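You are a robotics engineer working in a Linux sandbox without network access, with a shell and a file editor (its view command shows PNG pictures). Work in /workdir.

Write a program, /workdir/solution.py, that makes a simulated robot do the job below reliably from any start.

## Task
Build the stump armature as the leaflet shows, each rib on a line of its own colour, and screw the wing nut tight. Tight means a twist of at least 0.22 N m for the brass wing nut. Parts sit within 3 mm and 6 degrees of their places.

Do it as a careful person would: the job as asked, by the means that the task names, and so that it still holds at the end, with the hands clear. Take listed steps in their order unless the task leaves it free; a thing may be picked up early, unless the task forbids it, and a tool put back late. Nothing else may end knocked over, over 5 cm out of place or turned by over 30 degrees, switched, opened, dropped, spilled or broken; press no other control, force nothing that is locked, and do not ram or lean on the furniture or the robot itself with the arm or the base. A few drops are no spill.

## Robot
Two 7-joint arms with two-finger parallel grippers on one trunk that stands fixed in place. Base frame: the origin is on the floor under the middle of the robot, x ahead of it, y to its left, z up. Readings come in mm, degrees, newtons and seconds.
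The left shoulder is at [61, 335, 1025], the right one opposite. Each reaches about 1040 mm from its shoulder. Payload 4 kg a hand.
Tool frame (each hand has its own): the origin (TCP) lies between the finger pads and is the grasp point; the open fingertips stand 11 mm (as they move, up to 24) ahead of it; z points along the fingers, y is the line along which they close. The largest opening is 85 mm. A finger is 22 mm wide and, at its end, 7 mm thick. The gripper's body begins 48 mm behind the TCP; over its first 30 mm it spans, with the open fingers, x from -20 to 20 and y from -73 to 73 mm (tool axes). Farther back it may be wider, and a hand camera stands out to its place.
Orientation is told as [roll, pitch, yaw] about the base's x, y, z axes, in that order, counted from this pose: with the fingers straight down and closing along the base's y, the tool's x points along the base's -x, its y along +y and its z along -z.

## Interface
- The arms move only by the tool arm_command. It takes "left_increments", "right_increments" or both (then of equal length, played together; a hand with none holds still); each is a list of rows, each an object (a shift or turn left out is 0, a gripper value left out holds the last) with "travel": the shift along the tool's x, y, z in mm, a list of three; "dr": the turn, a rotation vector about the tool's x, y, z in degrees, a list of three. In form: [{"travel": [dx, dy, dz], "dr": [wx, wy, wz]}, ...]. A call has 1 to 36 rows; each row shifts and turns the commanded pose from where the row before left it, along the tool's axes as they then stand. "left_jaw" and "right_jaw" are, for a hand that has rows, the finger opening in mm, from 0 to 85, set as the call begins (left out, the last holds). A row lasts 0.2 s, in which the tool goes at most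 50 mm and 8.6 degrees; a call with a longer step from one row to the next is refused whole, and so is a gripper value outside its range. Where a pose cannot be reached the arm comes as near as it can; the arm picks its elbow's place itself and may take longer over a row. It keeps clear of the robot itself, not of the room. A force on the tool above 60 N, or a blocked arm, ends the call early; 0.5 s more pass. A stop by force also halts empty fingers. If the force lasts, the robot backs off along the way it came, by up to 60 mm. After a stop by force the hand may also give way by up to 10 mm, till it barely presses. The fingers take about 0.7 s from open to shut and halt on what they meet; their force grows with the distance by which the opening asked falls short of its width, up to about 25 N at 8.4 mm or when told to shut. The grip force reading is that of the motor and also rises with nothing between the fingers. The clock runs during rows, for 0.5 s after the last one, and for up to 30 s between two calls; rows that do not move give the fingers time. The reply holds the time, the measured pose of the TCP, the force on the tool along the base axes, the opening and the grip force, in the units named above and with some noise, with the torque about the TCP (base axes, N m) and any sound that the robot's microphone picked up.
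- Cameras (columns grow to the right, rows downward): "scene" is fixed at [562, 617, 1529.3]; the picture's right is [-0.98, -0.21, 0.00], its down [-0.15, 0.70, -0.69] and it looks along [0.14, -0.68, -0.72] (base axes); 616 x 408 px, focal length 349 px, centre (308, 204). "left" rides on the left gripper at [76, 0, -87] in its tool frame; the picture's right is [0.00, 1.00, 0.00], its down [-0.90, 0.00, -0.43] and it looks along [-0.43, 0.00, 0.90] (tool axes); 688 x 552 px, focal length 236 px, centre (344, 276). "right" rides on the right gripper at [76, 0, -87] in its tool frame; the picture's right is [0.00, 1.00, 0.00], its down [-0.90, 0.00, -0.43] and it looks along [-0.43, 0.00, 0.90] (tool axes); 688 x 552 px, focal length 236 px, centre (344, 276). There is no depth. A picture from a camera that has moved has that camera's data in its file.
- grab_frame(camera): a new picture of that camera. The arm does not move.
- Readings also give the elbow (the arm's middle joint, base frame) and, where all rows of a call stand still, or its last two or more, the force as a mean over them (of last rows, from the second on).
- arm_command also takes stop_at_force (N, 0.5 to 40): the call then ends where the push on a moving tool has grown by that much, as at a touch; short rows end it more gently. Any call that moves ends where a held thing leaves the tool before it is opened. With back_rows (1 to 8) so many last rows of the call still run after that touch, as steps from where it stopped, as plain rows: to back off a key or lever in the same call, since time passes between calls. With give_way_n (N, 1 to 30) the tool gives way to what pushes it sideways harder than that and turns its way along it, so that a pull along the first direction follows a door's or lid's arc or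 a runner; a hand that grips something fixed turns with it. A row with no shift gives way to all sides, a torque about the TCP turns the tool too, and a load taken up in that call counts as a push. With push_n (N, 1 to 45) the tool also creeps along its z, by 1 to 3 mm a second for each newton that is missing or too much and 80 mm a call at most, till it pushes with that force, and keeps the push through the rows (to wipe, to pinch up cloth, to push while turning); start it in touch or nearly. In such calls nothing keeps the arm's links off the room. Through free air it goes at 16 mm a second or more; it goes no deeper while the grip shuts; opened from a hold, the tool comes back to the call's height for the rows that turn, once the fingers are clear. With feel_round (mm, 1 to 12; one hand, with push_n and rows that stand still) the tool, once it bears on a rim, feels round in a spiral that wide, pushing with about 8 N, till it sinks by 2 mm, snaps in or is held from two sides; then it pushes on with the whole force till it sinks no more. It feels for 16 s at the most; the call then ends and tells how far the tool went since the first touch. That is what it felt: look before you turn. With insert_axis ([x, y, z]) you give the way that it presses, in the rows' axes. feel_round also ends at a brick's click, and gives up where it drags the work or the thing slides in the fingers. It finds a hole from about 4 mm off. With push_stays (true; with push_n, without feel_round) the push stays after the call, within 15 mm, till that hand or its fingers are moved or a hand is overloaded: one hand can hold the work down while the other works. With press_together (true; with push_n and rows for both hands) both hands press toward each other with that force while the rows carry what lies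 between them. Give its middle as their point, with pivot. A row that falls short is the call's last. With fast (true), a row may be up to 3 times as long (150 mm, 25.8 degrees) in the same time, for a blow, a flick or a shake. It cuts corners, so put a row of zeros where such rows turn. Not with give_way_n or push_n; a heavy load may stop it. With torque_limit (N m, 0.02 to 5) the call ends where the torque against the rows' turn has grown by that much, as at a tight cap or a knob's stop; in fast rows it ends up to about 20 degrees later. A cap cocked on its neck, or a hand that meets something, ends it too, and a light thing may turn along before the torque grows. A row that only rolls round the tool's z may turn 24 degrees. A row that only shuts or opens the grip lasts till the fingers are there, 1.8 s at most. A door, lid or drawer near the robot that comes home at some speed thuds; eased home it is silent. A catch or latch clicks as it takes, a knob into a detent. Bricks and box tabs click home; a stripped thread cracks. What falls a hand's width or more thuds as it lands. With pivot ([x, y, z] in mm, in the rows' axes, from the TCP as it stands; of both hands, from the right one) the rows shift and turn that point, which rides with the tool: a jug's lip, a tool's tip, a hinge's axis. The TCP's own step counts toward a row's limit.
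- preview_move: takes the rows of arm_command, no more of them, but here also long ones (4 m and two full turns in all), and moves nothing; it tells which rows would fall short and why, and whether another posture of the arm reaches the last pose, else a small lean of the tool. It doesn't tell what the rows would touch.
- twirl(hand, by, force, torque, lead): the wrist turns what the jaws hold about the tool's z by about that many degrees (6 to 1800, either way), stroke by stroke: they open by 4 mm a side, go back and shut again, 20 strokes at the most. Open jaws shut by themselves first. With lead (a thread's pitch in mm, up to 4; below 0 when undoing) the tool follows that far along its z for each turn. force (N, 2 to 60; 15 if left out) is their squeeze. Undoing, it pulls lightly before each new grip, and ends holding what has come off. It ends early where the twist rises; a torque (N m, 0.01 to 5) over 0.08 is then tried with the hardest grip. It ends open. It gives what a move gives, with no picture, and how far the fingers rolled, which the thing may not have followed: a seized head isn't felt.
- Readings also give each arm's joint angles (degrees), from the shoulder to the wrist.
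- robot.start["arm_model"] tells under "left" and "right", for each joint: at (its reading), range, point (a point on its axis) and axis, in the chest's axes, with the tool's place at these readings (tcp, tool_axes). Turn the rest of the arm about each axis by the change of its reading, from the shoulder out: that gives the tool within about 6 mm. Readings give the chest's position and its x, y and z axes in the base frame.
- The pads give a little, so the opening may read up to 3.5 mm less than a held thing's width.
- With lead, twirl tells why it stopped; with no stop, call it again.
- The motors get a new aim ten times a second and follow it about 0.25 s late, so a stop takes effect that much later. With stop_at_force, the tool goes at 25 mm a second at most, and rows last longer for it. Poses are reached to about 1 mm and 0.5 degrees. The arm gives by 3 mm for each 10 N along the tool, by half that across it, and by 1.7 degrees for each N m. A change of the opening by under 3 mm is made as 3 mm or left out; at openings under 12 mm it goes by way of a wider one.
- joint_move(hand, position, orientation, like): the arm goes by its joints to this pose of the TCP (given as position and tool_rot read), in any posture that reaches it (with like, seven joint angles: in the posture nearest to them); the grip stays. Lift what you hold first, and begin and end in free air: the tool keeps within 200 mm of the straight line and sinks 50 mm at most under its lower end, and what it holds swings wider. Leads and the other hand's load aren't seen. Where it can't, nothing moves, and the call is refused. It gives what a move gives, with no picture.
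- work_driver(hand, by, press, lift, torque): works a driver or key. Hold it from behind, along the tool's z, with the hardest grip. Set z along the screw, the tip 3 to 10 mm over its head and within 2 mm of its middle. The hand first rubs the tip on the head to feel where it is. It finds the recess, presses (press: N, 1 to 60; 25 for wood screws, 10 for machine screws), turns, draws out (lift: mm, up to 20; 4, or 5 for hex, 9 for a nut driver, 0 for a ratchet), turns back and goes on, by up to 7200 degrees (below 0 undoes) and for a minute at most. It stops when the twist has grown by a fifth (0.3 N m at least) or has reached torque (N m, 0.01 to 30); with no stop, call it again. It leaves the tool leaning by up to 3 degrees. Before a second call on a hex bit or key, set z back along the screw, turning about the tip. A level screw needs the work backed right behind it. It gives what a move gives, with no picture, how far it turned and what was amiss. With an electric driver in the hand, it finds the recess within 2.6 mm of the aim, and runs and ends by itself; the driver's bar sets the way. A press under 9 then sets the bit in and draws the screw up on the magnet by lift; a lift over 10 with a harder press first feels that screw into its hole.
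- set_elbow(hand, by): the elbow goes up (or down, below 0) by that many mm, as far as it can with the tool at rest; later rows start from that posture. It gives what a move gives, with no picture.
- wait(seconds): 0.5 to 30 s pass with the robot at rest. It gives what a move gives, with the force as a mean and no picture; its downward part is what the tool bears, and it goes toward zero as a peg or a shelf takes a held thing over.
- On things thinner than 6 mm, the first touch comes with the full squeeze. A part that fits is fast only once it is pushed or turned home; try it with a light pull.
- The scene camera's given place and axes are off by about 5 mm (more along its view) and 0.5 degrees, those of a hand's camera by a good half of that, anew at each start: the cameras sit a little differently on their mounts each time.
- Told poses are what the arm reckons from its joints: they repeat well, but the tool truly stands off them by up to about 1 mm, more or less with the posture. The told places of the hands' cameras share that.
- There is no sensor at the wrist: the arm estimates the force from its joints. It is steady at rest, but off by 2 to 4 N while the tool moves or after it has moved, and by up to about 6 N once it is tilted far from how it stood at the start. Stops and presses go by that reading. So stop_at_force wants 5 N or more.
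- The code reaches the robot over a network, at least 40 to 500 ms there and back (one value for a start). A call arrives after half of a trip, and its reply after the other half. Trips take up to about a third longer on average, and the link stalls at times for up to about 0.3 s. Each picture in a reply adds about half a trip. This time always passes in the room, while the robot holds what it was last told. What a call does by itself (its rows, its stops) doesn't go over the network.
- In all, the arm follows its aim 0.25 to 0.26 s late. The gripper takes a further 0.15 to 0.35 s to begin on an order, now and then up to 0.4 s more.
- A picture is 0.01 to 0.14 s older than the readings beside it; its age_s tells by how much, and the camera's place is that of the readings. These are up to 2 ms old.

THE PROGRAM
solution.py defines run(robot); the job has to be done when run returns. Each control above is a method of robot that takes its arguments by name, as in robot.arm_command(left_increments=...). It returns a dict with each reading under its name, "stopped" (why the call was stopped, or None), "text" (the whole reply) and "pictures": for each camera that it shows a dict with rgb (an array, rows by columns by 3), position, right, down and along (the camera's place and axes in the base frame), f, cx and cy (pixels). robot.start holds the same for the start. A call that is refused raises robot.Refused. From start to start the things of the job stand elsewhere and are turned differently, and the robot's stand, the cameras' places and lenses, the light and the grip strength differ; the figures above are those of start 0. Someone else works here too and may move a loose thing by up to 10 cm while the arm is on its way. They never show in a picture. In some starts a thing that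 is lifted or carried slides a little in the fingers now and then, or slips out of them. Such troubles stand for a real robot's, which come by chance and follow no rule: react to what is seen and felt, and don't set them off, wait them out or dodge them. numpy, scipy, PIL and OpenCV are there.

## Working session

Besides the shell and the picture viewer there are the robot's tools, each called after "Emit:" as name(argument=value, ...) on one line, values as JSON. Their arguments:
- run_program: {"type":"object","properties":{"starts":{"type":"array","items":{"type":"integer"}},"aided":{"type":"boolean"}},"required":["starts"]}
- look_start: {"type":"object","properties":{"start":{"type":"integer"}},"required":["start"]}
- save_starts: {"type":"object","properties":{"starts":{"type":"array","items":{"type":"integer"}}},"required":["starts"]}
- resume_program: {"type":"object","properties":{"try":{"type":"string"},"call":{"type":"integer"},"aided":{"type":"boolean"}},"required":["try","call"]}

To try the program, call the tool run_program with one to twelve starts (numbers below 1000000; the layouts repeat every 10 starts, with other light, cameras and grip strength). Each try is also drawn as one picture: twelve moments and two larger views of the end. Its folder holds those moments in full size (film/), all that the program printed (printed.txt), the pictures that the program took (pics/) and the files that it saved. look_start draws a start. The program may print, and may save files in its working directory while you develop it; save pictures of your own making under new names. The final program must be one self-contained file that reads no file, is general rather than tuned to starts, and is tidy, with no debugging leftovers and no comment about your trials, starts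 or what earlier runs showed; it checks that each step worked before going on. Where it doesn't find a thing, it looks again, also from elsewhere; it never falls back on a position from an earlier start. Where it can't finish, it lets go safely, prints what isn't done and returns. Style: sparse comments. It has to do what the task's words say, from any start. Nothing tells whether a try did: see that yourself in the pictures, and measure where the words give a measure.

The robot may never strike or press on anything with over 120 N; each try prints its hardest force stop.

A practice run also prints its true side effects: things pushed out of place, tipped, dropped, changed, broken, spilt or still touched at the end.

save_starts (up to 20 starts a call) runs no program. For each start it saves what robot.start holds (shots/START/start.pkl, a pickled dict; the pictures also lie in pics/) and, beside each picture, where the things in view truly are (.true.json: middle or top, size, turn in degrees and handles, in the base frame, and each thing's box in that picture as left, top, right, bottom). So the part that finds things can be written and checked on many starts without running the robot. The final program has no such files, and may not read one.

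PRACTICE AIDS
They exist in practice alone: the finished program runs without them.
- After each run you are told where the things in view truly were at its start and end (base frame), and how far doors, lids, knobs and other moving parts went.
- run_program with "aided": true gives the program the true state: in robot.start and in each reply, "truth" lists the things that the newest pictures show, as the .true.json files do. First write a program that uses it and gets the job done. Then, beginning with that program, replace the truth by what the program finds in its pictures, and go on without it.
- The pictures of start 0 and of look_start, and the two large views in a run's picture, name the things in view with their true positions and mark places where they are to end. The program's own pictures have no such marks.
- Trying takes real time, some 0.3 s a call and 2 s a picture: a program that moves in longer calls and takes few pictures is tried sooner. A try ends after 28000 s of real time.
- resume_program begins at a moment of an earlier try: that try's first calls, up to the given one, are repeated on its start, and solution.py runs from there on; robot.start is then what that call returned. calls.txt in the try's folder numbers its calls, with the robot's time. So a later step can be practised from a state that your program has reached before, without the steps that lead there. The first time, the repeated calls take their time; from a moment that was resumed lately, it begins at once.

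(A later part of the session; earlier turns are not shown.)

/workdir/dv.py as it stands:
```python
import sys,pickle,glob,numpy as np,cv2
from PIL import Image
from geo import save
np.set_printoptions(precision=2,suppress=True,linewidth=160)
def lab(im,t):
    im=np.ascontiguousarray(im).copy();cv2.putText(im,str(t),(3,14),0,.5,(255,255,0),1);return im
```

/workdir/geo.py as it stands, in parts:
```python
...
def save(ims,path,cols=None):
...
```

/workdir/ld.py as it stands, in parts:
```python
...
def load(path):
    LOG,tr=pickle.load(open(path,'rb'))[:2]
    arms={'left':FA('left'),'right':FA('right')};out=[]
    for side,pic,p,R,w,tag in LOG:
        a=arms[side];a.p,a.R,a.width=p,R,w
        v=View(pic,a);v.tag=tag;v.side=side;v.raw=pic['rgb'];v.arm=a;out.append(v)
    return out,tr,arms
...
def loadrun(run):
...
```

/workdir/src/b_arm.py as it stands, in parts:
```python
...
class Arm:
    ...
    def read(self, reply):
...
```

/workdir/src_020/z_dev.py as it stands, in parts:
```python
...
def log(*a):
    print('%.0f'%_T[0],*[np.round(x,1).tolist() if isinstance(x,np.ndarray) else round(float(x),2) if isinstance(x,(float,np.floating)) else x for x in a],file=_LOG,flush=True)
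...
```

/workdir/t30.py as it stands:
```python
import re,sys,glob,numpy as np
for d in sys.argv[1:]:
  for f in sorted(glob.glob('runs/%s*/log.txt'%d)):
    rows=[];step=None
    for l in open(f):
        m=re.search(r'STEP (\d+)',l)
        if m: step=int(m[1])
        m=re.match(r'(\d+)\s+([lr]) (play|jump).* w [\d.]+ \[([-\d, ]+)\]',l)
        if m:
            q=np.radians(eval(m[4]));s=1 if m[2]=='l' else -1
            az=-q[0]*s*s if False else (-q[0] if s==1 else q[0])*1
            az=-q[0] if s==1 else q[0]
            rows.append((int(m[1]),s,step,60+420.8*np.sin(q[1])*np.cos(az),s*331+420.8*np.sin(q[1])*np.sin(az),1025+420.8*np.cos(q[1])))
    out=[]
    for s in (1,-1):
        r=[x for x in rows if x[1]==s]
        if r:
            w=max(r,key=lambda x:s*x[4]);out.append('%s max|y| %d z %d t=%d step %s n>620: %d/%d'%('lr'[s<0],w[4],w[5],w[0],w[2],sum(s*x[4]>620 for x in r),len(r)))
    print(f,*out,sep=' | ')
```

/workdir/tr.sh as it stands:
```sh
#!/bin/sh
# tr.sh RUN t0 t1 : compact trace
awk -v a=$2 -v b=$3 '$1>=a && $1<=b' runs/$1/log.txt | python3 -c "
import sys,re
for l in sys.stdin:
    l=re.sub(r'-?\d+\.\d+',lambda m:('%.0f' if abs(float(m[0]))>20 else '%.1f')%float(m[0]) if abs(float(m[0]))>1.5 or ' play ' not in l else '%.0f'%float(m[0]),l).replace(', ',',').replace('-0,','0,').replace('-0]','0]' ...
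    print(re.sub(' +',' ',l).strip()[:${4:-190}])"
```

Emit:
run_program(starts=[50,51,52,53,54,55,56,57,58,59])

```text
start 50: the program ran to its end; ended at 920 s after 420 calls; force stops 0; side effects: none; picture: runs/022_start50/film.png
truly, at the start (base frame, mm): armature base middle [673.0, -114.0, 834.0], turned -81.0 degrees; large slotted disc middle [610.0, 103.0, 752.0], turned -88.0 degrees; spacer tube middle [706.0, 210.0, 750.0], turned -76.0 degrees; small slotted disc middle [607.0, 262.0, 752.0], turned -55.0 degrees; spacer tube middle [719.0, 265.0, 750.0], turned -106.0 degrees; small slotted disc middle [780.0, 89.0, 752.0], turned -32.0 degrees; spacer tube middle [667.0, 358.0, 750.0], turned -82.0 degrees; red root rib middle [754.0, -302.0, 811.0], turned -1.0 degrees; blue branch rib middle [749.0, -440.0, 811.0], turned -1.0 degrees; red root rib middle [753.0, -348.0, 811.0], turned -1.0 degrees; blue branch rib middle [749.0, -486.0, 811.0], turned -1.0 degrees; red root rib middle [753.0, -394.0, 811.0], turned -1.0 degrees; blue branch rib middle [748.0, -532.0, 811.0], turned -1.0 degrees; branch stub middle [601.0, -273.0, 762.0], turned -105.0 degrees; branch stub middle [608.0, -363.0, 762.0], turned -89.0 degrees; branch stub middle [608.0, -412.0, 762.0], turned -96.0 degrees
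truly, at the end (base frame, mm): armature base middle [673.0, -114.0, 834.0], turned -81.0 degrees; large slotted disc middle [673.0, -113.0, 796.0], turned -141.0 degrees; small slotted disc middle [673.0, -114.0, 884.0], turned -142.0 degrees; small slotted disc middle [673.0, -114.0, 840.0], turned -82.0 degrees; red root rib middle [614.0, -91.0, 829.0], turned 160.0 degrees; blue branch rib middle [664.0, -54.0, 829.0], turned 99.0 degrees; red root rib middle [722.0, -74.0, 829.0], turned 39.0 degrees; blue branch rib middle [626.0, -151.0, 829.0], turned -141.0 degrees; red root rib middle [683.0, -176.0, 829.0], turned -80.0 degrees; blue branch rib middle [729.0, -135.0, 829.0], turned -20.0 degrees; branch stub middle [657.0, -18.0, 843.0], turned -1.0 degrees; branch stub middle [597.0, -174.0, 843.0], turned -177.0 degrees; branch stub middle [763.0, -148.0, 843.0], turned -100.0 degrees; crown ring middle [673.0, -113.0, 903.0], turned -122.0 degrees; brass wing nut middle [673.0, -114.0, 929.0], turned -78.0 degrees; rib rack middle [749.0, -416.0, 751.0], turned -91.0 degrees

start 51: the program ran to its end; ended at 870 s after 423 calls; force stops 0; side effects: none; picture: runs/022_start51/film.png
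truly, at the start (base frame, mm): armature base middle [655.0, -108.0, 834.0], turned -84.0 degrees; large slotted disc middle [626.0, 96.0, 752.0], turned -92.0 degrees; spacer tube middle [674.0, 215.0, 750.0], turned -106.0 degrees; small slotted disc middle [578.0, 253.0, 752.0], turned -71.0 degrees; spacer tube middle [731.0, 220.0, 750.0], turned -98.0 degrees; small slotted disc middle [770.0, 108.0, 752.0], turned -69.0 degrees; spacer tube middle [618.0, 358.0, 750.0], turned -96.0 degrees; red root rib middle [769.0, -291.0, 811.0], turned -4.0 degrees; blue branch rib middle [756.0, -429.0, 811.0], turned -4.0 degrees; red root rib middle [765.0, -337.0, 811.0], turned -4.0 degrees; blue branch rib middle [752.0, -474.0, 811.0], turned -4.0 degrees; red root rib middle [762.0, -383.0, 811.0], turned -4.0 degrees; blue branch rib middle [749.0, -520.0, 811.0], turned -4.0 degrees; branch stub middle [582.0, -258.0, 762.0], turned -97.0 degrees; branch stub middle [632.0, -302.0, 762.0], turned -120.0 degrees; branch stub middle [662.0, -403.0, 762.0], turned -64.0 degrees
truly, at the end (base frame, mm): armature base middle [655.0, -108.0, 834.0], turned -84.0 degrees; large slotted disc middle [655.0, -108.0, 796.0], turned -143.0 degrees; small slotted disc middle [655.0, -108.0, 884.0], turned 157.0 degrees; small slotted disc middle [655.0, -108.0, 840.0], turned -143.0 degrees; red root rib middle [596.0, -84.0, 829.0], turned 158.0 degrees; blue branch rib middle [647.0, -48.0, 829.0], turned 98.0 degrees; red root rib middle [705.0, -70.0, 829.0], turned 37.0 degrees; blue branch rib middle [607.0, -144.0, 829.0], turned -143.0 degrees; red root rib middle [663.0, -171.0, 829.0], turned -83.0 degrees; blue branch rib middle [711.0, -131.0, 829.0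], turned -22.0 degrees; branch stub middle [642.0, -12.0, 843.0], turned 38.0 degrees; branch stub middle [577.0, -166.0, 843.0], turned 127.0 degrees; branch stub middle [745.0, -145.0, 843.0], turned -27.0 degrees; crown ring middle [654.0, -108.0, 903.0], turned -126.0 degrees; brass wing nut middle [655.0, -108.0, 929.0], turned -45.0 degrees; vent pin middle [651.0, 545.0, 779.0], turned -90.0 degrees

start 52: the program ran to its end; ended at 875 s after 418 calls; force stops 0; side effects: none; picture: runs/022_start52/film.png
truly, at the start (base frame, mm): armature base middle [683.0, -105.0, 834.0], turned -93.0 degrees; large slotted disc middle [606.0, 95.0, 752.0], turned -86.0 degrees; spacer tube middle [836.0, 81.0, 750.0], turned -96.0 degrees; small slotted disc middle [637.0, 278.0, 752.0], turned -60.0 degrees; spacer tube middle [728.0, 255.0, 750.0], turned -90.0 degrees; small slotted disc middle [731.0, 96.0, 752.0], turned -90.0 degrees; spacer tube middle [746.0, 346.0, 750.0], turned -79.0 degrees; red root rib middle [741.0, -272.0, 811.0], turned -1.0 degrees; blue branch rib middle [735.0, -410.0, 811.0], turned -1.0 degrees; red root rib middle [740.0, -318.0, 811.0], turned -1.0 degrees; blue branch rib middle [734.0, -456.0, 811.0], turned -1.0 degrees; red root rib middle [739.0, -364.0, 811.0], turned -1.0 degrees; blue branch rib middle [732.0, -502.0, 811.0], turned -1.0 degrees; branch stub middle [634.0, -250.0, 762.0], turned -84.0 degrees; branch stub middle [560.0, -315.0, 762.0], turned -69.0 degrees; branch stub middle [563.0, -430.0, 762.0], turned -107.0 degrees
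truly, at the end (base frame, mm): armature base middle [683.0, -105.0, 834.0], turned -93.0 degrees; large slotted disc middle [683.0, -105.0, 796.0], turned -155.0 degrees; small slotted disc middle [683.0, -105.0, 884.0], turned -156.0 degrees; small slotted disc middle [683.0, -105.0, 840.0], turned -156.0 degrees; red root rib middle [631.0, -69.0, 829.0], turned 146.0 degrees; blue branch rib middle [689.0, -46.0, 829.0], turned 85.0 degrees; red root rib middle [741.0, -78.0, 829.0], turned 27.0 degrees; blue branch rib middle [629.0, -131.0, 829.0], turned -154.0 degrees; red root rib middle [678.0, -168.0, 829.0], turned -94.0 degrees; blue branch rib middle [732.0, -140.0, 829.0], turned -35.0 degrees; branch stub middle [692.0, -9.0, 843.0], turned 12.0 degrees; branch stub middle [596.0, -147.0, 843.0], turned -149.0 degrees; branch stub middle [763.0, -161.0, 843.0], turned 2.0 degrees; crown ring middle [683.0, -105.0, 903.0], turned -115.0 degrees; brass wing nut middle [683.0, -105.0, 929.0], turned -49.0 degrees; rib rack middle [735.0, -388.0, 751.0], turned -91.0 degrees

start 53: the program ran to its end; ended at 943 s after 431 calls; force stops 0; side effects: none; picture: runs/022_start53/film.png
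truly, at the start (base frame, mm): armature base middle [636.0, -103.0, 834.0], turned -98.0 degrees; large slotted disc middle [641.0, 105.0, 752.0], turned -90.0 degrees; spacer tube middle [728.0, 204.0, 750.0], turned -85.0 degrees; small slotted disc middle [625.0, 279.0, 752.0], turned -59.0 degrees; spacer tube middle [724.0, 247.0, 750.0], turned -88.0 degrees; small slotted disc middle [786.0, 104.0, 752.0], turned -52.0 degrees; spacer tube middle [770.0, 346.0, 750.0], turned -70.0 degrees; red root rib middle [744.0, -325.0, 811.0], turned 1.0 degrees; blue branch rib middle [744.0, -463.0, 811.0], turned 1.0 degrees; red root rib middle [745.0, -371.0, 811.0], turned 1.0 degrees; blue branch rib middle [744.0, -509.0, 811.0], turned 1.0 degrees; red root rib middle [746.0, -417.0, 811.0], turned 1.0 degrees; blue branch rib middle [745.0, -555.0, 811.0], turned 1.0 degrees; branch stub middle [632.0, -268.0, 762.0], turned -101.0 degrees; branch stub middle [582.0, -334.0, 762.0], turned -71.0 degrees; branch stub middle [647.0, -394.0, 762.0], turned -124.0 degrees
truly, at the end (base frame, mm): armature base middle [636.0, -103.0, 834.0], turned -98.0 degrees; large slotted disc middle [637.0, -103.0, 796.0], turned -99.0 degrees; small slotted disc middle [637.0, -103.0, 884.0], turned -101.0 degrees; small slotted disc middle [636.0, -103.0, 840.0], turned -39.0 degrees; red root rib middle [588.0, -63.0, 829.0], turned 141.0 degrees; blue branch rib middle [647.0, -44.0, 829.0], turned 81.0 degrees; red root rib middle [697.0, -81.0, 829.0], turned 22.0 degrees; blue branch rib middle [580.0, -125.0, 829.0], turned -158.0 degrees; red root rib middle [626.0, -166.0, 829.0], turned -99.0 degrees; blue branch rib middle [683.0, -141.0, 829.0], turned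 -39.0 degrees; branch stub middle [652.0, -8.0, 843.0], turned -7.0 degrees; branch stub middle [546.0, -138.0, 843.0], turned 170.0 degrees; branch stub middle [712.0, -165.0, 843.0], turned -108.0 degrees; crown ring middle [637.0, -103.0, 903.0], turned -157.0 degrees; brass wing nut middle [636.0, -103.0, 929.0], turned -66.0 degrees; vent pin middle [651.0, 545.0, 779.0], turned -90.0 degrees

start 54: the program ran to its end; ended at 318 s after 162 calls; force stops 0; side effects: none; picture: runs/022_start54/film.png
truly, at the start (base frame, mm): armature base middle [693.0, -113.0, 834.0], turned -86.0 degrees; large slotted disc middle [575.0, 90.0, 752.0], turned -76.0 degrees; spacer tube middle [745.0, 188.0, 750.0], turned -119.0 degrees; small slotted disc middle [634.0, 242.0, 752.0], turned -47.0 degrees; spacer tube middle [777.0, 265.0, 750.0], turned -82.0 degrees; small slotted disc middle [767.0, 86.0, 752.0], turned -73.0 degrees; spacer tube middle [657.0, 341.0, 750.0], turned -92.0 degrees; red root rib middle [769.0, -278.0, 811.0], turned -7.0 degrees; blue branch rib middle [750.0, -415.0, 811.0], turned -7.0 degrees; red root rib middle [764.0, -324.0, 811.0], turned -7.0 degrees; blue branch rib middle [744.0, -460.0, 811.0], turned -7.0 degrees; red root rib middle [758.0, -369.0, 811.0], turned -7.0 degrees; blue branch rib middle [739.0, -506.0, 811.0], turned -7.0 degrees; branch stub middle [572.0, -281.0, 762.0], turned -123.0 degrees; branch stub middle [520.0, -260.0, 762.0], turned -101.0 degrees; branch stub middle [654.0, -394.0, 762.0], turned -109.0 degrees
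truly, at the end (base frame, mm): armature base middle [693.0, -113.0, 834.0], turned -86.0 degrees; large slotted disc middle [693.0, -113.0, 796.0], turned -85.0 degrees; small slotted disc middle [692.0, -113.0, 884.0], turned -86.0 degrees; small slotted disc middle [693.0, -113.0, 840.0], turned -146.0 degrees; red root rib middle [770.0, -278.0, 811.0], turned -7.0 degrees; blue branch rib middle [750.0, -415.0, 811.0], turned -7.0 degrees; red root rib middle [764.0, -324.0, 811.0], turned -7.0 degrees; blue branch rib middle [744.0, -460.0, 811.0], turned -7.0 degrees; red root rib middle [758.0, -369.0, 811.0], turned -7.0 degrees; blue branch rib middle [739.0, -506.0, 811.0], turned -7.0 degrees; branch stub middle [572.0, -281.0, 762.0], turned -123.0 degrees; branch stub middle [520.0, -260.0, 762.0], turned -101.0 degrees; branch stub middle [654.0, -394.0, 762.0], turned -109.0 degrees; crown ring middle [878.0, 254.0, 754.0], turned -84.0 degrees; brass wing nut middle [545.0, -355.0, 751.0], turned -48.0 degrees; rib rack middle [752.0, -392.0, 751.0], turned -97.0 degrees
Stopped: a rib did not meet the base. Not built in: 1 x cap, 1 x wing nut, 3 x stub, 3 x red rib, 3 x blue rib.

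start 55: the program ran to its end; ended at 944 s after 462 calls; force stops 0; side effects: none; picture: runs/022_start55/film.png
truly, at the start (base frame, mm): armature base middle [647.0, -116.0, 834.0], turned -90.0 degrees; large slotted disc middle [577.0, 93.0, 752.0], turned -77.0 degrees; spacer tube middle [842.0, 120.0, 750.0], turned -103.0 degrees; small slotted disc middle [625.0, 244.0, 752.0], turned -65.0 degrees; spacer tube middle [732.0, 201.0, 750.0], turned -104.0 degrees; small slotted disc middle [750.0, 72.0, 752.0], turned -59.0 degrees; spacer tube middle [736.0, 317.0, 750.0], turned -84.0 degrees; red root rib middle [734.0, -302.0, 811.0], turned -1.0 degrees; blue branch rib middle [728.0, -440.0, 811.0], turned -1.0 degrees; red root rib middle [733.0, -348.0, 811.0], turned -1.0 degrees; blue branch rib middle [727.0, -486.0, 811.0], turned -1.0 degrees; red root rib middle [732.0, -394.0, 811.0], turned -1.0 degrees; blue branch rib middle [726.0, -532.0, 811.0], turned -1.0 degrees; branch stub middle [556.0, -296.0, 762.0], turned -76.0 degrees; branch stub middle [635.0, -316.0, 762.0], turned -79.0 degrees; branch stub middle [535.0, -385.0, 762.0], turned -125.0 degrees
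truly, at the end (base frame, mm): armature base middle [704.0, -153.0, 834.0], turned -90.0 degrees; large slotted disc middle [704.0, -153.0, 796.0], turned -90.0 degrees; small slotted disc middle [704.0, -153.0, 884.0], turned -151.0 degrees; small slotted disc middle [704.0, -153.0, 840.0], turned -90.0 degrees; red root rib middle [649.0, -122.0, 829.0], turned 151.0 degrees; blue branch rib middle [703.0, -92.0, 829.0], turned 91.0 degrees; red root rib middle [759.0, -122.0, 829.0], turned 30.0 degrees; blue branch rib middle [652.0, -184.0, 829.0], turned -149.0 degrees; red root rib middle [704.0, -216.0, 829.0], turned -89.0 degrees; blue branch rib middle [756.0, -183.0, 829.0], turned -28.0 degrees; branch stub middle [621.0, -203.0, 843.0], turned -170.0 degrees; branch stub middle [702.0, -56.0, 843.0], turned 21.0 degrees; branch stub middle [789.0, -200.0, 843.0], turned 19.0 degrees; crown ring middle [703.0, -153.0, 903.0], turned -101.0 degrees; brass wing nut middle [704.0, -153.0, 929.0], turned -58.0 degrees; rib rack middle [728.0, -416.0, 751.0], turned -91.0 degrees
Trying again: the base was not seen clearly.

start 56: the program ran to its end; ended at 933 s after 414 calls; force stops 0; side effects: none; picture: runs/022_start56/film.png
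truly, at the start (base frame, mm): armature base middle [636.0, -107.0, 834.0], turned -81.0 degrees; large slotted disc middle [628.0, 97.0, 752.0], turned -94.0 degrees; spacer tube middle [708.0, 201.0, 750.0], turned -122.0 degrees; small slotted disc middle [580.0, 244.0, 752.0], turned -70.0 degrees; spacer tube middle [758.0, 195.0, 750.0], turned -77.0 degrees; small slotted disc middle [768.0, 100.0, 752.0], turned -48.0 degrees; spacer tube middle [707.0, 355.0, 750.0], turned -123.0 degrees; red root rib middle [780.0, -313.0, 811.0], turned -11.0 degrees; blue branch rib middle [751.0, -448.0, 811.0], turned -11.0 degrees; red root rib middle [771.0, -358.0, 811.0], turned -11.0 degrees; blue branch rib middle [743.0, -493.0, 811.0], turned -11.0 degrees; red root rib middle [763.0, -403.0, 811.0], turned -11.0 degrees; blue branch rib middle [734.0, -538.0, 811.0], turned -11.0 degrees; branch stub middle [566.0, -259.0, 762.0], turned -82.0 degrees; branch stub middle [542.0, -319.0, 762.0], turned -79.0 degrees; branch stub middle [606.0, -322.0, 762.0], turned -53.0 degrees
truly, at the end (base frame, mm): armature base middle [636.0, -107.0, 834.0], turned -81.0 degrees; large slotted disc middle [636.0, -107.0, 796.0], turned -141.0 degrees; small slotted disc middle [636.0, -107.0, 884.0], turned -142.0 degrees; small slotted disc middle [636.0, -107.0, 840.0], turned -81.0 degrees; red root rib middle [577.0, -85.0, 829.0], turned 159.0 degrees; blue branch rib middle [627.0, -48.0, 829.0], turned 100.0 degrees; red root rib middle [685.0, -67.0, 829.0], turned 39.0 degrees; blue branch rib middle [589.0, -145.0, 829.0], turned -141.0 degrees; red root rib middle [646.0, -169.0, 829.0], turned -81.0 degrees; blue branch rib middle [693.0, -129.0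, 829.0], turned -23.0 degrees; branch stub middle [621.0, -11.0, 843.0], turned 55.0 degrees; branch stub middle [726.0, -144.0, 843.0], turned -27.0 degrees; branch stub middle [561.0, -168.0, 843.0], turned -152.0 degrees; crown ring middle [636.0, -108.0, 903.0], turned -130.0 degrees; brass wing nut middle [636.0, -107.0, 929.0], turned -43.0 degrees; wooden bridge middle [571.0, 565.0, 750.0], turned -90.0 degrees

start 57: the program ran to its end; ended at 907 s after 424 calls; force stops 0; side effects: none; picture: runs/022_start57/film.png
truly, at the start (base frame, mm): armature base middle [661.0, -97.0, 834.0], turned -90.0 degrees; large slotted disc middle [618.0, 97.0, 752.0], turned -92.0 degrees; spacer tube middle [717.0, 203.0, 750.0], turned -108.0 degrees; small slotted disc middle [628.0, 275.0, 752.0], turned -71.0 degrees; spacer tube middle [722.0, 263.0, 750.0], turned -87.0 degrees; small slotted disc middle [804.0, 102.0, 752.0], turned -63.0 degrees; spacer tube middle [745.0, 336.0, 750.0], turned -103.0 degrees; red root rib middle [748.0, -303.0, 811.0], turned -4.0 degrees; blue branch rib middle [735.0, -440.0, 811.0], turned -4.0 degrees; red root rib middle [744.0, -349.0, 811.0], turned -4.0 degrees; blue branch rib middle [732.0, -486.0, 811.0], turned -4.0 degrees; red root rib middle [741.0, -394.0, 811.0], turned -4.0 degrees; blue branch rib middle [729.0, -532.0, 811.0], turned -4.0 degrees; branch stub middle [520.0, -269.0, 762.0], turned -118.0 degrees; branch stub middle [692.0, -238.0, 762.0], turned -92.0 degrees; branch stub middle [566.0, -382.0, 762.0], turned -91.0 degrees
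truly, at the end (base frame, mm): armature base middle [661.0, -97.0, 834.0], turned -90.0 degrees; large slotted disc middle [661.0, -97.0, 796.0], turned -149.0 degrees; small slotted disc middle [661.0, -97.0, 884.0], turned -149.0 degrees; small slotted disc middle [661.0, -97.0, 840.0], turned -89.0 degrees; red root rib middle [606.0, -66.0, 829.0], turned 150.0 degrees; blue branch rib middle [660.0, -37.0, 829.0], turned 91.0 degrees; red root rib middle [715.0, -64.0, 829.0], turned 33.0 degrees; blue branch rib middle [610.0, -128.0, 829.0], turned -148.0 degrees; red root rib middle [662.0, -160.0, 829.0], turned -89.0 degrees; blue branch rib middle [713.0, -126.0, 829.0], turned -29.0 degrees; branch stub middle [579.0, -148.0, 843.0], turned 135.0 degrees; branch stub middle [660.0, 0.0, 843.0], turned -72.0 degrees; branch stub middle [746.0, -144.0, 843.0], turned 23.0 degrees; crown ring middle [661.0, -97.0, 903.0], turned -114.0 degrees; brass wing nut middle [661.0, -97.0, 929.0], turned -47.0 degrees; vent pin middle [651.0, 545.0, 779.0], turned -90.0 degrees
Trying again: the small disc slipped out.

start 58: the program ran to its end; ended at 968 s after 414 calls; force stops 0; side effects: none; picture: runs/022_start58/film.png
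truly, at the start (base frame, mm): armature base middle [692.0, -126.0, 834.0], turned -89.0 degrees; large slotted disc middle [581.0, 66.0, 752.0], turned -103.0 degrees; spacer tube middle [675.0, 250.0, 750.0], turned -96.0 degrees; small slotted disc middle [582.0, 232.0, 752.0], turned -68.0 degrees; spacer tube middle [738.0, 185.0, 750.0], turned -67.0 degrees; small slotted disc middle [759.0, 91.0, 752.0], turned -33.0 degrees; spacer tube middle [676.0, 354.0, 750.0], turned -124.0 degrees; red root rib middle [734.0, -304.0, 811.0], turned 3.0 degrees; blue branch rib middle [738.0, -442.0, 811.0], turned 3.0 degrees; red root rib middle [737.0, -350.0, 811.0], turned 3.0 degrees; blue branch rib middle [740.0, -488.0, 811.0], turned 3.0 degrees; red root rib middle [739.0, -396.0, 811.0], turned 3.0 degrees; blue branch rib middle [743.0, -534.0, 811.0], turned 3.0 degrees; branch stub middle [622.0, -285.0, 762.0], turned -67.0 degrees; branch stub middle [632.0, -352.0, 762.0], turned -70.0 degrees; branch stub middle [546.0, -289.0, 762.0], turned -78.0 degrees
truly, at the end (base frame, mm): armature base middle [691.0, -126.0, 834.0], turned -90.0 degrees; large slotted disc middle [691.0, -126.0, 796.0], turned -150.0 degrees; small slotted disc middle [691.0, -126.0, 884.0], turned -152.0 degrees; small slotted disc middle [691.0, -126.0, 840.0], turned -91.0 degrees; red root rib middle [637.0, -94.0, 829.0], turned 150.0 degrees; blue branch rib middle [692.0, -66.0, 829.0], turned 90.0 degrees; red root rib middle [747.0, -95.0, 829.0], turned 30.0 degrees; blue branch rib middle [639.0, -156.0, 829.0], turned -150.0 degrees; red root rib middle [691.0, -189.0, 829.0], turned -90.0 degrees; blue branch rib middle [743.0, -157.0, 829.0], turned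 -31.0 degrees; branch stub middle [692.0, -29.0, 843.0], turned 35.0 degrees; branch stub middle [774.0, -175.0, 843.0], turned 30.0 degrees; branch stub middle [608.0, -174.0, 843.0], turned -173.0 degrees; crown ring middle [692.0, -126.0, 903.0], turned -129.0 degrees; brass wing nut middle [691.0, -126.0, 929.0], turned -50.0 degrees; rib rack middle [737.0, -419.0, 751.0], turned -87.0 degrees

start 59: the program ran to its end; ended at 938 s after 459 calls; force stops 0; side effects: none; picture: runs/022_start59/film.png
truly, at the start (base frame, mm): armature base middle [646.0, -99.0, 834.0], turned -85.0 degrees; large slotted disc middle [623.0, 102.0, 752.0], turned -93.0 degrees; spacer tube middle [731.0, 199.0, 750.0], turned -71.0 degrees; small slotted disc middle [601.0, 272.0, 752.0], turned -108.0 degrees; spacer tube middle [745.0, 247.0, 750.0], turned -76.0 degrees; small slotted disc middle [771.0, 106.0, 752.0], turned -65.0 degrees; spacer tube middle [750.0, 294.0, 750.0], turned -93.0 degrees; red root rib middle [760.0, -298.0, 811.0], turned 1.0 degrees; blue branch rib middle [759.0, -436.0, 811.0], turned 1.0 degrees; red root rib middle [761.0, -344.0, 811.0], turned 1.0 degrees; blue branch rib middle [759.0, -482.0, 811.0], turned 1.0 degrees; red root rib middle [761.0, -390.0, 811.0], turned 1.0 degrees; blue branch rib middle [760.0, -528.0, 811.0], turned 1.0 degrees; branch stub middle [540.0, -263.0, 762.0], turned -86.0 degrees; branch stub middle [639.0, -318.0, 762.0], turned -90.0 degrees; branch stub middle [631.0, -427.0, 762.0], turned -89.0 degrees
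truly, at the end (base frame, mm): armature base middle [646.0, -99.0, 834.0], turned -85.0 degrees; large slotted disc middle [646.0, -99.0, 796.0], turned -146.0 degrees; small slotted disc middle [646.0, -99.0, 884.0], turned -146.0 degrees; small slotted disc middle [646.0, -99.0, 840.0], turned -86.0 degrees; red root rib middle [589.0, -72.0, 829.0], turned 155.0 degrees; blue branch rib middle [641.0, -39.0, 829.0], turned 95.0 degrees; red root rib middle [699.0, -63.0, 829.0], turned 35.0 degrees; blue branch rib middle [596.0, -134.0, 829.0], turned -145.0 degrees; red root rib middle [651.0, -162.0, 829.0], turned -85.0 degrees; blue branch rib middle [700.0, -125.0, 829.0], turned -26.0 degrees; branch stub middle [638.0, -2.0, 843.0], turned 62.0 degrees; branch stub middle [566.0, -155.0, 843.0], turned 148.0 degrees; branch stub middle [734.0, -141.0, 843.0], turned -41.0 degrees; crown ring middle [646.0, -99.0, 903.0], turned -139.0 degrees; brass wing nut middle [646.0, -99.0, 929.0], turned -47.0 degrees; vent pin middle [651.0, 545.0, 779.0], turned -90.0 degrees
Trying again: the spacer is not where it was.
Trying again: the small disc slipped out.
```

```bash
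cd /workdir; ./tr.sh 022_start54 255 320 170 | grep -v "^[0-9]* spot stub\|wing nut"; python3 t30.py 022
```

```text
257 l play [628,-1,1030] err 0 0 F [-2.8,1,-2.2] T 0 w 70 [-26,52,-75,96,53,19,-1]
257 sight [693,-114,764] [-0.0,-0.3,0.0] -0.4 0.6
257 placed small disc [-0.0,0.4,0.0] [0.0,0.0,0.2] 0.8
257 STEP 8
260 l play [628,-1,1060] err [-1,0,0] 0 F [-1,1,-2.6] T 0 w 70 [-27,52,-79,94,50,24,2]
262 l play [564,189,1060] err [0,-1,0] 0 F [-2.4,0,0] T 0 w 70 [-59,61,-99,107,45,36,18]
268 l jump [500,380,1060] err [-0.2,0.3,-0.2] [0.2,0.1,-0.2] F [0.3,-1.4,-1.8] T 0.1 w 70 [-8,12,-1,92,-1,67,8]
270 r play [639,-133,985] err [0,0,-1] 0 F 0 T -0 w 70 [15,28,-6,87,5,40,-4]
270 sight [691,-112,764] [-1.2,2.3,-0.2] 0.3 0.8
270 fetch red rib [729,-273,746] -6.7 16.4
272 r play [762,-277,975] err [0,0,-1] 0 F [0,1,0] T -0 w 50 [6,51,2,41,1,76,-11]
273 r play [762,-277,916] err 0 0 F [0,0,1] T 0 w 50 [6,52,2,49,1,67,-12]
273 spot red rib [724,-272,746] -6.4 0.5 0.8
275 r play [762,-276,887] err 0 0 F [0,1,0] T -0 w 22 [6,54,2,52,1,62,-12]
277 r play [762,-276,857] err [0,0,-1] 0 F [0,0,1.6] T -0 w 22 [6,55,2,55,1,58,-12] {'stop_at_force': 8}
278 r play [762,-276,857] err 0 0 F [0,1,1.9] T -0 w 9.2 [6,55,2,55,1,58,-12]
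289 r play [602,-69,920] err [0,-1,-1] 0 F [0,1,-1] T -0 w 8.8 [11,56,-29,47,14,88,123]
289 held red rib [-0.0,0.1,-8.9] [-0.0,0.0,-0.0] 0.8 [112,125,119,103]
289 sight [692,-113,764] [0.8,-0.9,0.2] 0.0 1.0
290 r play [604,-71,898] err [0,1,1] 0 F [1,0,0] T -0 w 8.8 [11,57,-29,49,14,85,123]
292 r play [604,-71,874] err [0,0,1] 0 F [-1,1,3.9] T -0 w 8.8 [10,58,-29,51,15,82,123] {'stop_at_force': 6}
296 r play [761,-276,1016] err [0,1,1] 0 F [-1,0,0] T -0 w 8.8 [-10,49,-28,44,12,73,128]
305 r jump [761,-276,1016] err [-0.6,0.0,-0.2] [-0.1,0.2,0.1] F [0.1,0.7,-1.0] T -0.1 w 8.8 [6,51,1,33,2,84,-12]
306 r play [761,-276,906] err 0 0 F [0,1,0] T -0 w 8.8 [6,53,1,50,2,66,-12]
306 held red rib [-0.0,0.1,-1.7] [0.0,0.0,-0.0] 0.9 [142,138,119,101]
307 r play [761,-276,878] err 0 0 F [0,0,-1] T -0 w 8.8 [6,54,1,53,2,61,-12]
309 r play [761,-276,860] err [0,0,12.1] 0 F [0,1,1.6] T -0 w 8.8 [6,54,1,54,2,60,-12] {'stop_at_force': 5} STOP 6 F changed by as much as
309 down [0.1,0.4,7.1]
310 r play [762,-276,873] err 0 0 F [0,1,2] T -0 w 27 [6,54,1,54,2,60,-12]
312 r play [751,-275,992] err 0 0 F [0,1,1] T -0 w 27 [6,49,1,43,2,77,-12]
313 r play [751,-275,991] err 0 0 F [0,1,1] T -0 w 47 [6,49,1,43,2,77,-12]
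314 r play [751,-275,1060] err 0 0 F [1,0,0] T 0 w 47 [6,46,1,37,2,83,-12]
316 r play [625,-328,1060] err [1,1,-1] 0 F [1,0,0] T -0 w 47 [1,25,0,74,1,66,-8]
318 r jump [500,-380,1060] err [0.6,-0.4,0.1] [0.1,-0.2,0.0] F [0.7,0.3,-0.4] T -0.2 w 47 [-8,11,-1,92,-1,66,8]
runs/022_start50/log.txt | l max|y| 456 z 1311 t=241 step 7 n>620: 0/112 | r max|y| -579 z 1209 t=892 step 19 n>620: 0/227
runs/022_start51/log.txt | l max|y| 496 z 1284 t=101 step 3 n>620: 0/112 | r max|y| -420 z 1422 t=866 step 19 n>620: 0/228
runs/022_start52/log.txt | l max|y| 531 z 1209 t=224 step 7 n>620: 0/104 | r max|y| -507 z 1369 t=870 step 19 n>620: 0/233
runs/022_start53/log.txt | l max|y| 468 z 1412 t=262 step 8 n>620: 0/104 | r max|y| -448 z 1241 t=458 step 13 n>620: 0/243
runs/022_start54/log.txt | l max|y| 646 z 1229 t=262 step 8 n>620: 1/95 | r max|y| -458 z 1365 t=9 step None n>620: 0/29
runs/022_start55/log.txt | l max|y| 473 z 1235 t=179 step 5 n>620: 0/115 | r max|y| -498 z 1168 t=927 step 19 n>620: 0/257
runs/022_start56/log.txt | l max|y| 648 z 1247 t=560 step 15 n>620: 1/113 | r max|y| -420 z 1266 t=482 step 13 n>620: 0/220
runs/022_start57/log.txt | l max|y| 521 z 1260 t=104 step 3 n>620: 0/118 | r max|y| -505 z 1373 t=902 step 19 n>620: 0/225
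runs/022_start58/log.txt | l max|y| 622 z 1278 t=285 step 8 n>620: 1/108 | r max|y| -441 z 1247 t=509 step 13 n>620: 0/225
runs/022_start59/log.txt | l max|y| 518 z 1266 t=100 step 3 n>620: 0/131 | r max|y| -432 z 1260 t=505 step 13 n>620: 0/234
```

```bash
cd /workdir; cat > t33.py <<'EOF'
from ld import *
L=loadrun('022_start54');meta=pickle.load(open('runs/022_start54/views.pkl','rb'))
ids=[i for i in range(len(L)) if meta[i][6]>271]
print(ids)
Image.fromarray(np.hstack([np.asarray(L[i].raw) for i in ids])).save('v/a.jpg',quality=92)
EOF
python3 t33.py; grep -n "^29[02] \|^289 " runs/022_start54/log.txt | cut -c1-260; ls runs/022_start54 runs/022_start54/film
```

```text
[34, 35, 36]
200:289    r play [601.5, -69.2, 920.4] err [-0.1, -0.7, -0.6] [0.1, 0.2, -0.0] F [-0.1, 0.8, -0.7] T -0.16 w 8.8 [11, 56, -29, 47, 14, 88, 123]   
201:289 held red rib [-0.0, 0.1, -8.9] [-0.0, 0.0, -0.0] 0.76 [112, 125, 119, 103]
202:289 sight [692.1, -113.0, 764.0] [0.8, -0.9, 0.2] 0.04 1.0
203:290    r play [604.0, -71.0, 897.5] err [-0.0, 0.6, 0.6] [0.1, -0.0, -0.1] F [0.8, -0.1, 0.2] T -0.14 w 8.8 [11, 57, -29, 49, 14, 85, 123]   
204:292    r play [604.0, -71.0, 873.5] err [0.4, 0.2, 1.1] [-0.0, 0.0, -0.0] F [-1.2, 0.8, 3.9] T -0.09 w 8.8 [10, 58, -29, 51, 15, 82, 123] {'stop_at_force': 6}  
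runs/022_start54:
calls.txt
film
film.png
fits0.jpg
fits1.jpg
log.txt
pics
printed.txt
solution.py
states.pkl
views.pkl

runs/022_start54/film:
00_0s.png
01_22s.png
02_44s.png
03_63s.png
04_86s.png
05_103s.png
06_134s.png
07_159s.png
08_187s.png
09_228s.png
10_272s.png
11_318s.png
```

View /workdir/v/a.jpg

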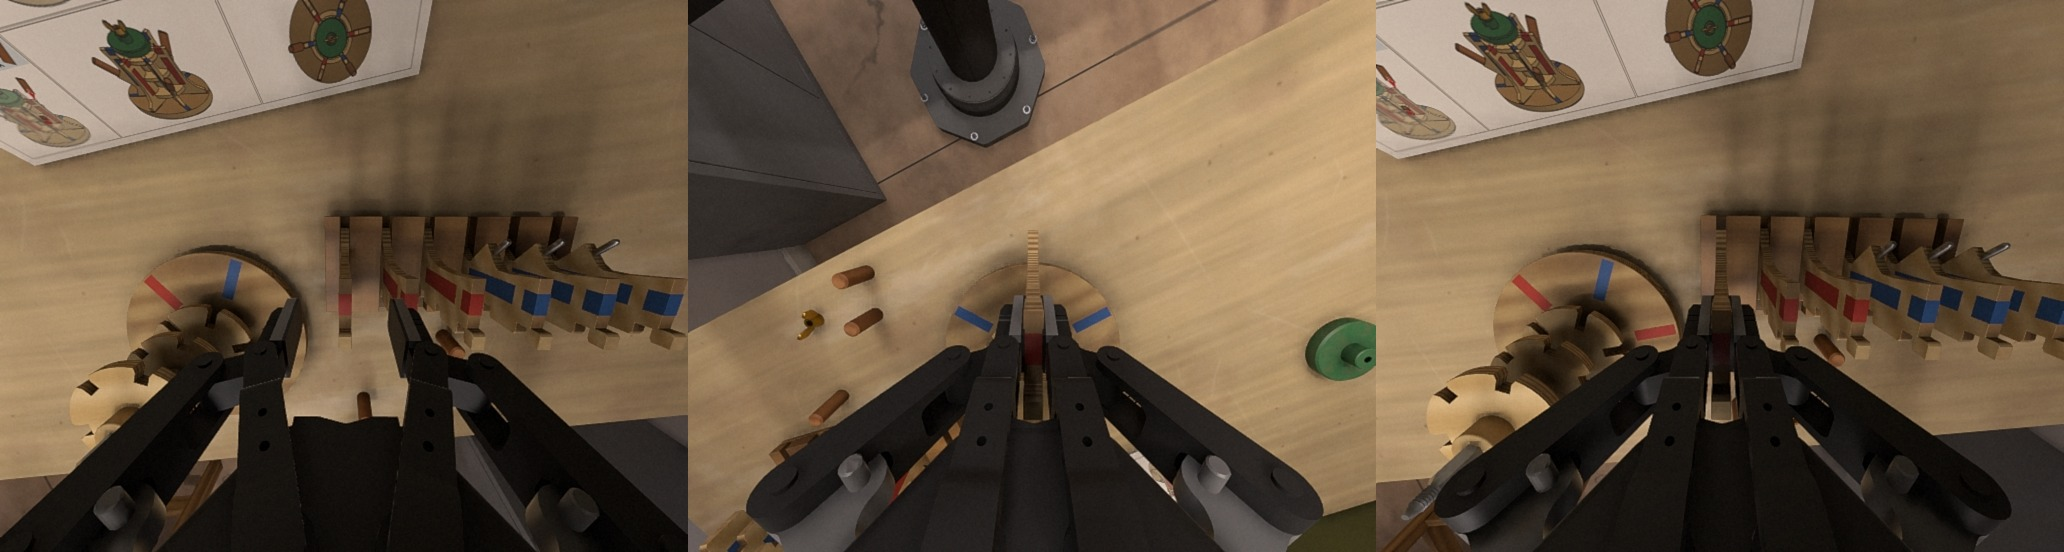

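```bash
cd /workdir; cat > t34.py <<'EOF'
import re,sys,glob,numpy as np,collections
for f in sorted(glob.glob('runs/%s*/log.txt'%sys.argv[1])):
    L=open(f).read().splitlines();S=collections.defaultdict(list);notes=[]
    num=lambda s:[float(x) for x in re.findall(r'-?\d+\.?\d*',s)]
    for l in L:
        w=l.split()
        if len(w)<2 or not w[0].isdigit(): continue
        if w[1]=='sight': S['sight'].append(float(w[-1]))
        if w[1]=='placed': S['placed'].append(float(w[-1]))
        if w[1]=='base': S['base'].append(num(l)[5])
        if w[1]=='held':
            n=num(l.split('[',1)[1]);S['held'].append(n[6])
            if abs(n[2])>3.5 or abs(n[4])>5: notes.append('%s %s dz%.0f ry%.0f m%.2f'%(w[0],w[2],n[2],n[4],n[6]))
        if w[1] in('deck','seat'): S[w[1]].append(1)
        if w[1]=='twist': S['tw'].append(float(w[2]))
        if w[1]=='nut': S['nut'].append(1)
        if w[1]=='square': S['sq'].append(float(w[3]))
        if 'feel_round' in l: S['feel'].append(w[0])
        if w[1]=='AGAIN': notes.append(l)
    print(f[5:16],'min sight %.2f placed %.2f held %.2f'%(min(S['sight']),min(S['placed']),min(S['held'])),'base',S['base'],'deck',len(S['deck']),'seat',len(S['seat']),'nut',len(S['nut']),'feel',S['feel'],'tw',S['tw'][-3:],len(S['tw']),'skew',S['sq'][-1:],'\n     ',notes)
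EOF
python3 t34.py 022
```

```text
022_start50 min sight 0.60 placed 0.81 held 0.76 base [0.99, 0.99] deck 6 seat 7 nut 1 feel [] tw [0.29, 0.29, 0.54] 7 skew [0.19] 
      ['434 blue dz-4 ry0 m0.76']
022_start51 min sight 0.55 placed 0.63 held 0.61 base [0.99, 0.99] deck 6 seat 7 nut 1 feel [] tw [-0.09, 0.28, 0.5] 7 skew [1.19] 
      ['71 spacer dz5 ry0 m0.82', '131 spacer dz4 ry1 m0.84', '198 spacer dz4 ry0 m0.82']
022_start52 min sight 0.58 placed 0.59 held 0.50 base [0.99, 0.98] deck 7 seat 7 nut 1 feel [] tw [-0.12, 0.35, 0.41] 6 skew [-1.5] 
      ['856 stub dz-4 ry1 m0.50']
022_start53 min sight 0.57 placed 0.62 held 0.44 base [0.96, 0.96] deck 6 seat 7 nut 1 feel ['855'] tw [0.27, 0.39, 0.4] 12 skew [-0.64] 
      ['843 stub dz-5 ry-4 m0.87']
022_start54 min sight 0.55 placed 0.79 held 0.76 base [0.99, 0.98] deck 0 seat 6 nut 0 feel [] tw [] 0 skew [] 
      ['289 red dz-9 ry0 m0.76']
022_start55 min sight 0.57 placed 0.70 held 0.72 base [0.98, 0.98] deck 6 seat 7 nut 1 feel [] tw [0.24, 0.29, 0.48] 12 skew [1.18] 
      ['28 AGAIN the base was not seen clearly', '153 spacer dz4 ry0 m0.88', '210 spacer dz4 ry0 m0.81']
022_start56 min sight 0.55 placed 0.62 held 0.67 base [0.99, 1.0] deck 6 seat 7 nut 1 feel [] tw [0.2, 0.26, 0.46] 6 skew [-0.07] 
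      ['488 blue dz6 ry0 m0.78']
022_start57 min sight 0.55 placed 0.61 held 0.51 base [0.97, 0.98] deck 7 seat 7 nut 1 feel [] tw [0.24, 0.35, 0.54] 3 skew [1.07] 
      ['170 small dz-6 ry2 m0.88', '228 AGAIN the small disc slipped out']
022_start58 min sight 0.53 placed 0.61 held 0.57 base [0.99, 0.97] deck 6 seat 7 nut 1 feel [] tw [0.06, 0.51, 0.73] 6 skew [-0.34] 
      []
022_start59 min sight 0.59 placed 0.75 held 0.54 base [0.98, 0.99] deck 6 seat 7 nut 1 feel [] tw [0.09, 0.4, 0.54] 9 skew [-0.07] 
      ['193 AGAIN the spacer is not where it was', '270 AGAIN the small disc slipped out']
```

```bash
cd /workdir; cat > t35.py <<'EOF'
import re,sys,glob,numpy as np,collections
S=collections.defaultdict(list);P=collections.defaultdict(list)
for f in sorted(glob.glob('runs/%s*/log.txt'%sys.argv[1])):
    step=0;last=''
    for l in open(f):
        w=l.split()
        if len(w)<2: continue
        if w[1]=='STEP': step=int(w[2])
        if w[1]=='sight': S[step,last].append(int(100*float(w[-1])))
        if w[1]=='placed': P[step,w[2]].append(int(100*float(w[-1])))
        if w[1] in 'lr' and 'w' in w: last=w[1]+('O' if float(w[w.index('w')+1])>66 else 'h')
for k in sorted(S): print(k,len(S[k]),sorted(S[k])[:7],int(np.median(S[k])))
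for k in sorted(P): print(k,len(P[k]),sorted(P[k])[:4],int(np.median(P[k])))
EOF
python3 t35.py 022; grep -h twist runs/022*/log.txt | awk '{printf "%s ", $3}'; echo; grep -hoE "(click|thud|crack)[a-z ]*" runs/022*/log.txt | sort | uniq -c
```

```text
(2, 'lO') 10 [75, 76, 79, 81, 81, 85, 85] 83
(2, 'lh') 10 [72, 73, 75, 76, 76, 78, 80] 77
(3, 'lO') 10 [70, 70, 73, 74, 74, 74, 75] 74
(3, 'lh') 10 [68, 71, 75, 75, 77, 79, 80] 78
(4, 'lO') 10 [79, 80, 82, 82, 82, 82, 82] 82
(4, 'lh') 10 [78, 78, 80, 81, 82, 82, 83] 82
(5, 'lO') 10 [61, 62, 62, 62, 63, 63, 64] 63
(5, 'lh') 10 [75, 77, 79, 81, 81, 82, 83] 81
(6, 'lO') 10 [80, 80, 81, 82, 83, 83, 83] 83
(6, 'lh') 10 [78, 79, 79, 81, 82, 83, 83] 82
(7, 'lO') 13 [53, 55, 55, 55, 55, 56, 56] 56
(7, 'lh') 10 [79, 80, 81, 81, 82, 85, 86] 83
(8, 'rO') 19 [74, 74, 75, 76, 76, 77, 77] 78
(8, 'rh') 10 [100, 100, 100, 100, 100, 100, 100] 100
(9, 'rO') 10 [69, 73, 74, 75, 76, 78, 78] 77
(9, 'rh') 9 [99, 100, 100, 100, 100, 100, 100] 100
(10, 'rO') 9 [75, 75, 75, 76, 78, 79, 81] 78
(10, 'rh') 9 [99, 99, 99, 99, 100, 100, 100] 100
(11, 'rO') 9 [74, 75, 75, 79, 79, 81, 82] 79
(11, 'rh') 9 [73, 74, 78, 80, 83, 84, 84] 83
(12, 'rO') 10 [70, 73, 74, 76, 76, 76, 78] 76
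(12, 'rh') 9 [71, 72, 78, 79, 80, 87, 89] 80
(13, 'rO') 9 [71, 73, 74, 76, 79, 80, 81] 79
(13, 'rh') 9 [71, 72, 75, 79, 79, 79, 85] 79
(14, 'lO') 19 [55, 56, 59, 59, 60, 60, 61] 64
(14, 'lh') 9 [81, 81, 81, 82, 82, 82, 83] 82
(15, 'rO') 9 [67, 69, 72, 74, 75, 77, 79] 75
(15, 'rh') 9 [74, 77, 77, 80, 81, 81, 82] 81
(16, 'rO') 9 [66, 72, 73, 74, 76, 76, 80] 76
(16, 'rh') 68 [71, 71, 74, 74, 74, 74, 76] 82
(17, 'rO') 9 [71, 72, 73, 73, 76, 77, 80] 76
(17, 'rh') 9 [68, 75, 76, 83, 84, 85, 85] 84
(18, 'rO') 9 [71, 73, 74, 76, 76, 78, 78] 76
(18, 'rh') 9 [76, 79, 80, 80, 82, 84, 84] 82
(19, 'rO') 9 [71, 73, 73, 78, 78, 79, 81] 78
(19, 'rh') 9 [70, 78, 79, 81, 83, 83, 86] 83
(2, 'spacer') 10 [90, 91, 91, 93] 93
(3, 'large') 10 [82, 84, 86, 86] 86
(4, 'spacer') 10 [83, 89, 91, 92] 92
(5, 'small') 10 [87, 87, 88, 90] 90
(6, 'spacer') 10 [85, 92, 94, 94] 95
(7, 'small') 10 [79, 83, 83, 85] 88
(8, 'red') 9 [81, 83, 84, 85] 85
(9, 'red') 10 [73, 74, 83, 85] 86
(10, 'red') 9 [70, 76, 78, 82] 83
(11, 'blue') 9 [73, 74, 75, 75] 76
(12, 'blue') 10 [71, 75, 77, 78] 83
(13, 'blue') 9 [66, 68, 72, 73] 73
(14, 'cap') 9 [87, 87, 88, 88] 90
(16, 'blue') 27 [61, 63, 63, 67] 77
(16, 'red') 27 [59, 61, 62, 62] 83
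(16, 'wing') 9 [68, 78, 81, 81] 82
(17, 'stub') 9 [84, 86, 92, 93] 95
(18, 'stub') 9 [87, 93, 95, 95] 95
(19, 'stub') 9 [80, 85, 86, 87] 89
0.01 0.21 0.15 -0.02 0.29 0.29 0.54 0.05 0.22 0.17 0.16 -0.09 0.28 0.5 -0.13 -0.15 -0.05 -0.12 0.35 0.41 0.13 0.18 0.28 0.22 0.28 0.38 0.28 0.23 0.07 0.27 0.39 0.4 0.07 0.06 0.03 0.19 0.24 0.25 0.16 0.15 0.03 0.24 0.29 0.48 0.23 0.18 0.09 0.2 0.26 0.46 0.24 0.35 0.54 0.21 0.29 0.15 0.06 0.51 0.73 -0.03 -0.01 0.13 0.11 0.1 0.0 0.09 0.4 0.54 
```

```bash
cd /workdir; for s in 53 52; do echo == $s; awk '/STEP 16/{f=1} /STEP 17/{f=0} f' runs/022_start$s/log.txt | python3 -c "
import sys,re
o=[]
for l in sys.stdin:
    m=re.search(r' T (\S+) w (\S+) \[.*?(-?\d+)\] +(.*)',l)
    if m:
        if 'torque_limit' in m[4]: o.append('\n R%s%s:%s'%('!' if 'stopped' in m[4] else '',m[3],m[1]))
        elif float(m[2])>50: o.append('|')
        else: o.append('%s:%s'%(m[3],m[1]))
    elif 'twist' in l: o.append('<%s>'%' '.join(l.split()[2:]))
print(*o)"; done
```

```text
== 53
| 
 R-71:-0.09 | 
 R-88:0.01 | 
 R-88:0.1 | 
 R-88:0.03 | 
 R-89:-0.04 | 
 R-91:-0.03 | 
 R-91:0.13 | 
 R-92:-0.1 | 
 R-92:-0.12 | 
 R-93:0.07 | 
 R-94:-0.14 | 
 R!9:-0.04 7:0.07 4:0.07 1:0.12 -2:0.13 <0.13 -0.03 -0.01> -4:0.14 -7:0.09 -10:0.12 -12:0.24 <0.18 -0.03 0.05> -15:0.23 -18:0.22 -21:0.23 -24:0.32 <0.28 -0.03 -0.17> -27:0.24 -29:0.23 -32:0.19 -35:0.09 <0.22 -0.03 -0.21> -38:0.25 -40:0.27 -43:0.28 -46:0.18 <0.28 -0.03 -0.39> -49:0.34 -52:0.41 -54:0.37 -57:0.26 <0.38 -0.03 -0.61> -60:0.31 -63:0.36 -66:0.15 -68:0.19 <0.28 -0.03 -0.73> -71:0.3 -74:0.18 -76:0.17 -80:0.15 <0.23 -0.03 -0.89> -82:0.06 -86:0.1 -89:0.06 -91:-0.04 <0.07 -0.03 -0.81> | 
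 R!71:-0.26 69:0.1 66:0.19 63:0.36 61:0.29 <0.27 -0.03 -0.74> 58:0.26 54:0.44 52:0.29 49:0.46 <0.39 -0.03 -0.93> 46:0.43 43:0.51 40:0.31 38:0.24 <0.4 -0.03 -1.4> | | |
== 52
| 
 R-76:0.1 | 
 R-83:0.16 | 
 R-84:-0.03 | 
 R!11:-0.01 8:0.08 5:0.24 2:-0.14 -1:-0.29 <-0.13 0.1 0.32> 
 R!-15:-0.07 -18:0.12 -21:-0.05 -24:-0.24 -26:-0.02 <-0.15 0.1 0.37> 
 R-83:0.22 | 
 R-83:0.17 | 
 R-84:0.03 | 
 R-84:-0.09 | 
 R!92:0.01 89:0.02 86:0.08 83:0.07 80:0.03 <-0.05 0.1 0.35> 
 R-84:0.12 | 
 R!84:-0.14 81:-0.02 78:-0.02 75:0.05 72:-0.03 <-0.12 0.11 0.32> 
 R-83:-0.02 | 
 R-84:-0.1 | 
 R-84:0.01 | 
 R!-83:0.35 -85:0.37 -88:0.4 -91:0.33 -94:0.41 <0.35 0.03 0.02> -96:0.41 -99:0.54 -102:0.47 -105:0.34 <0.41 0.03 -0.09> | | | | |
```

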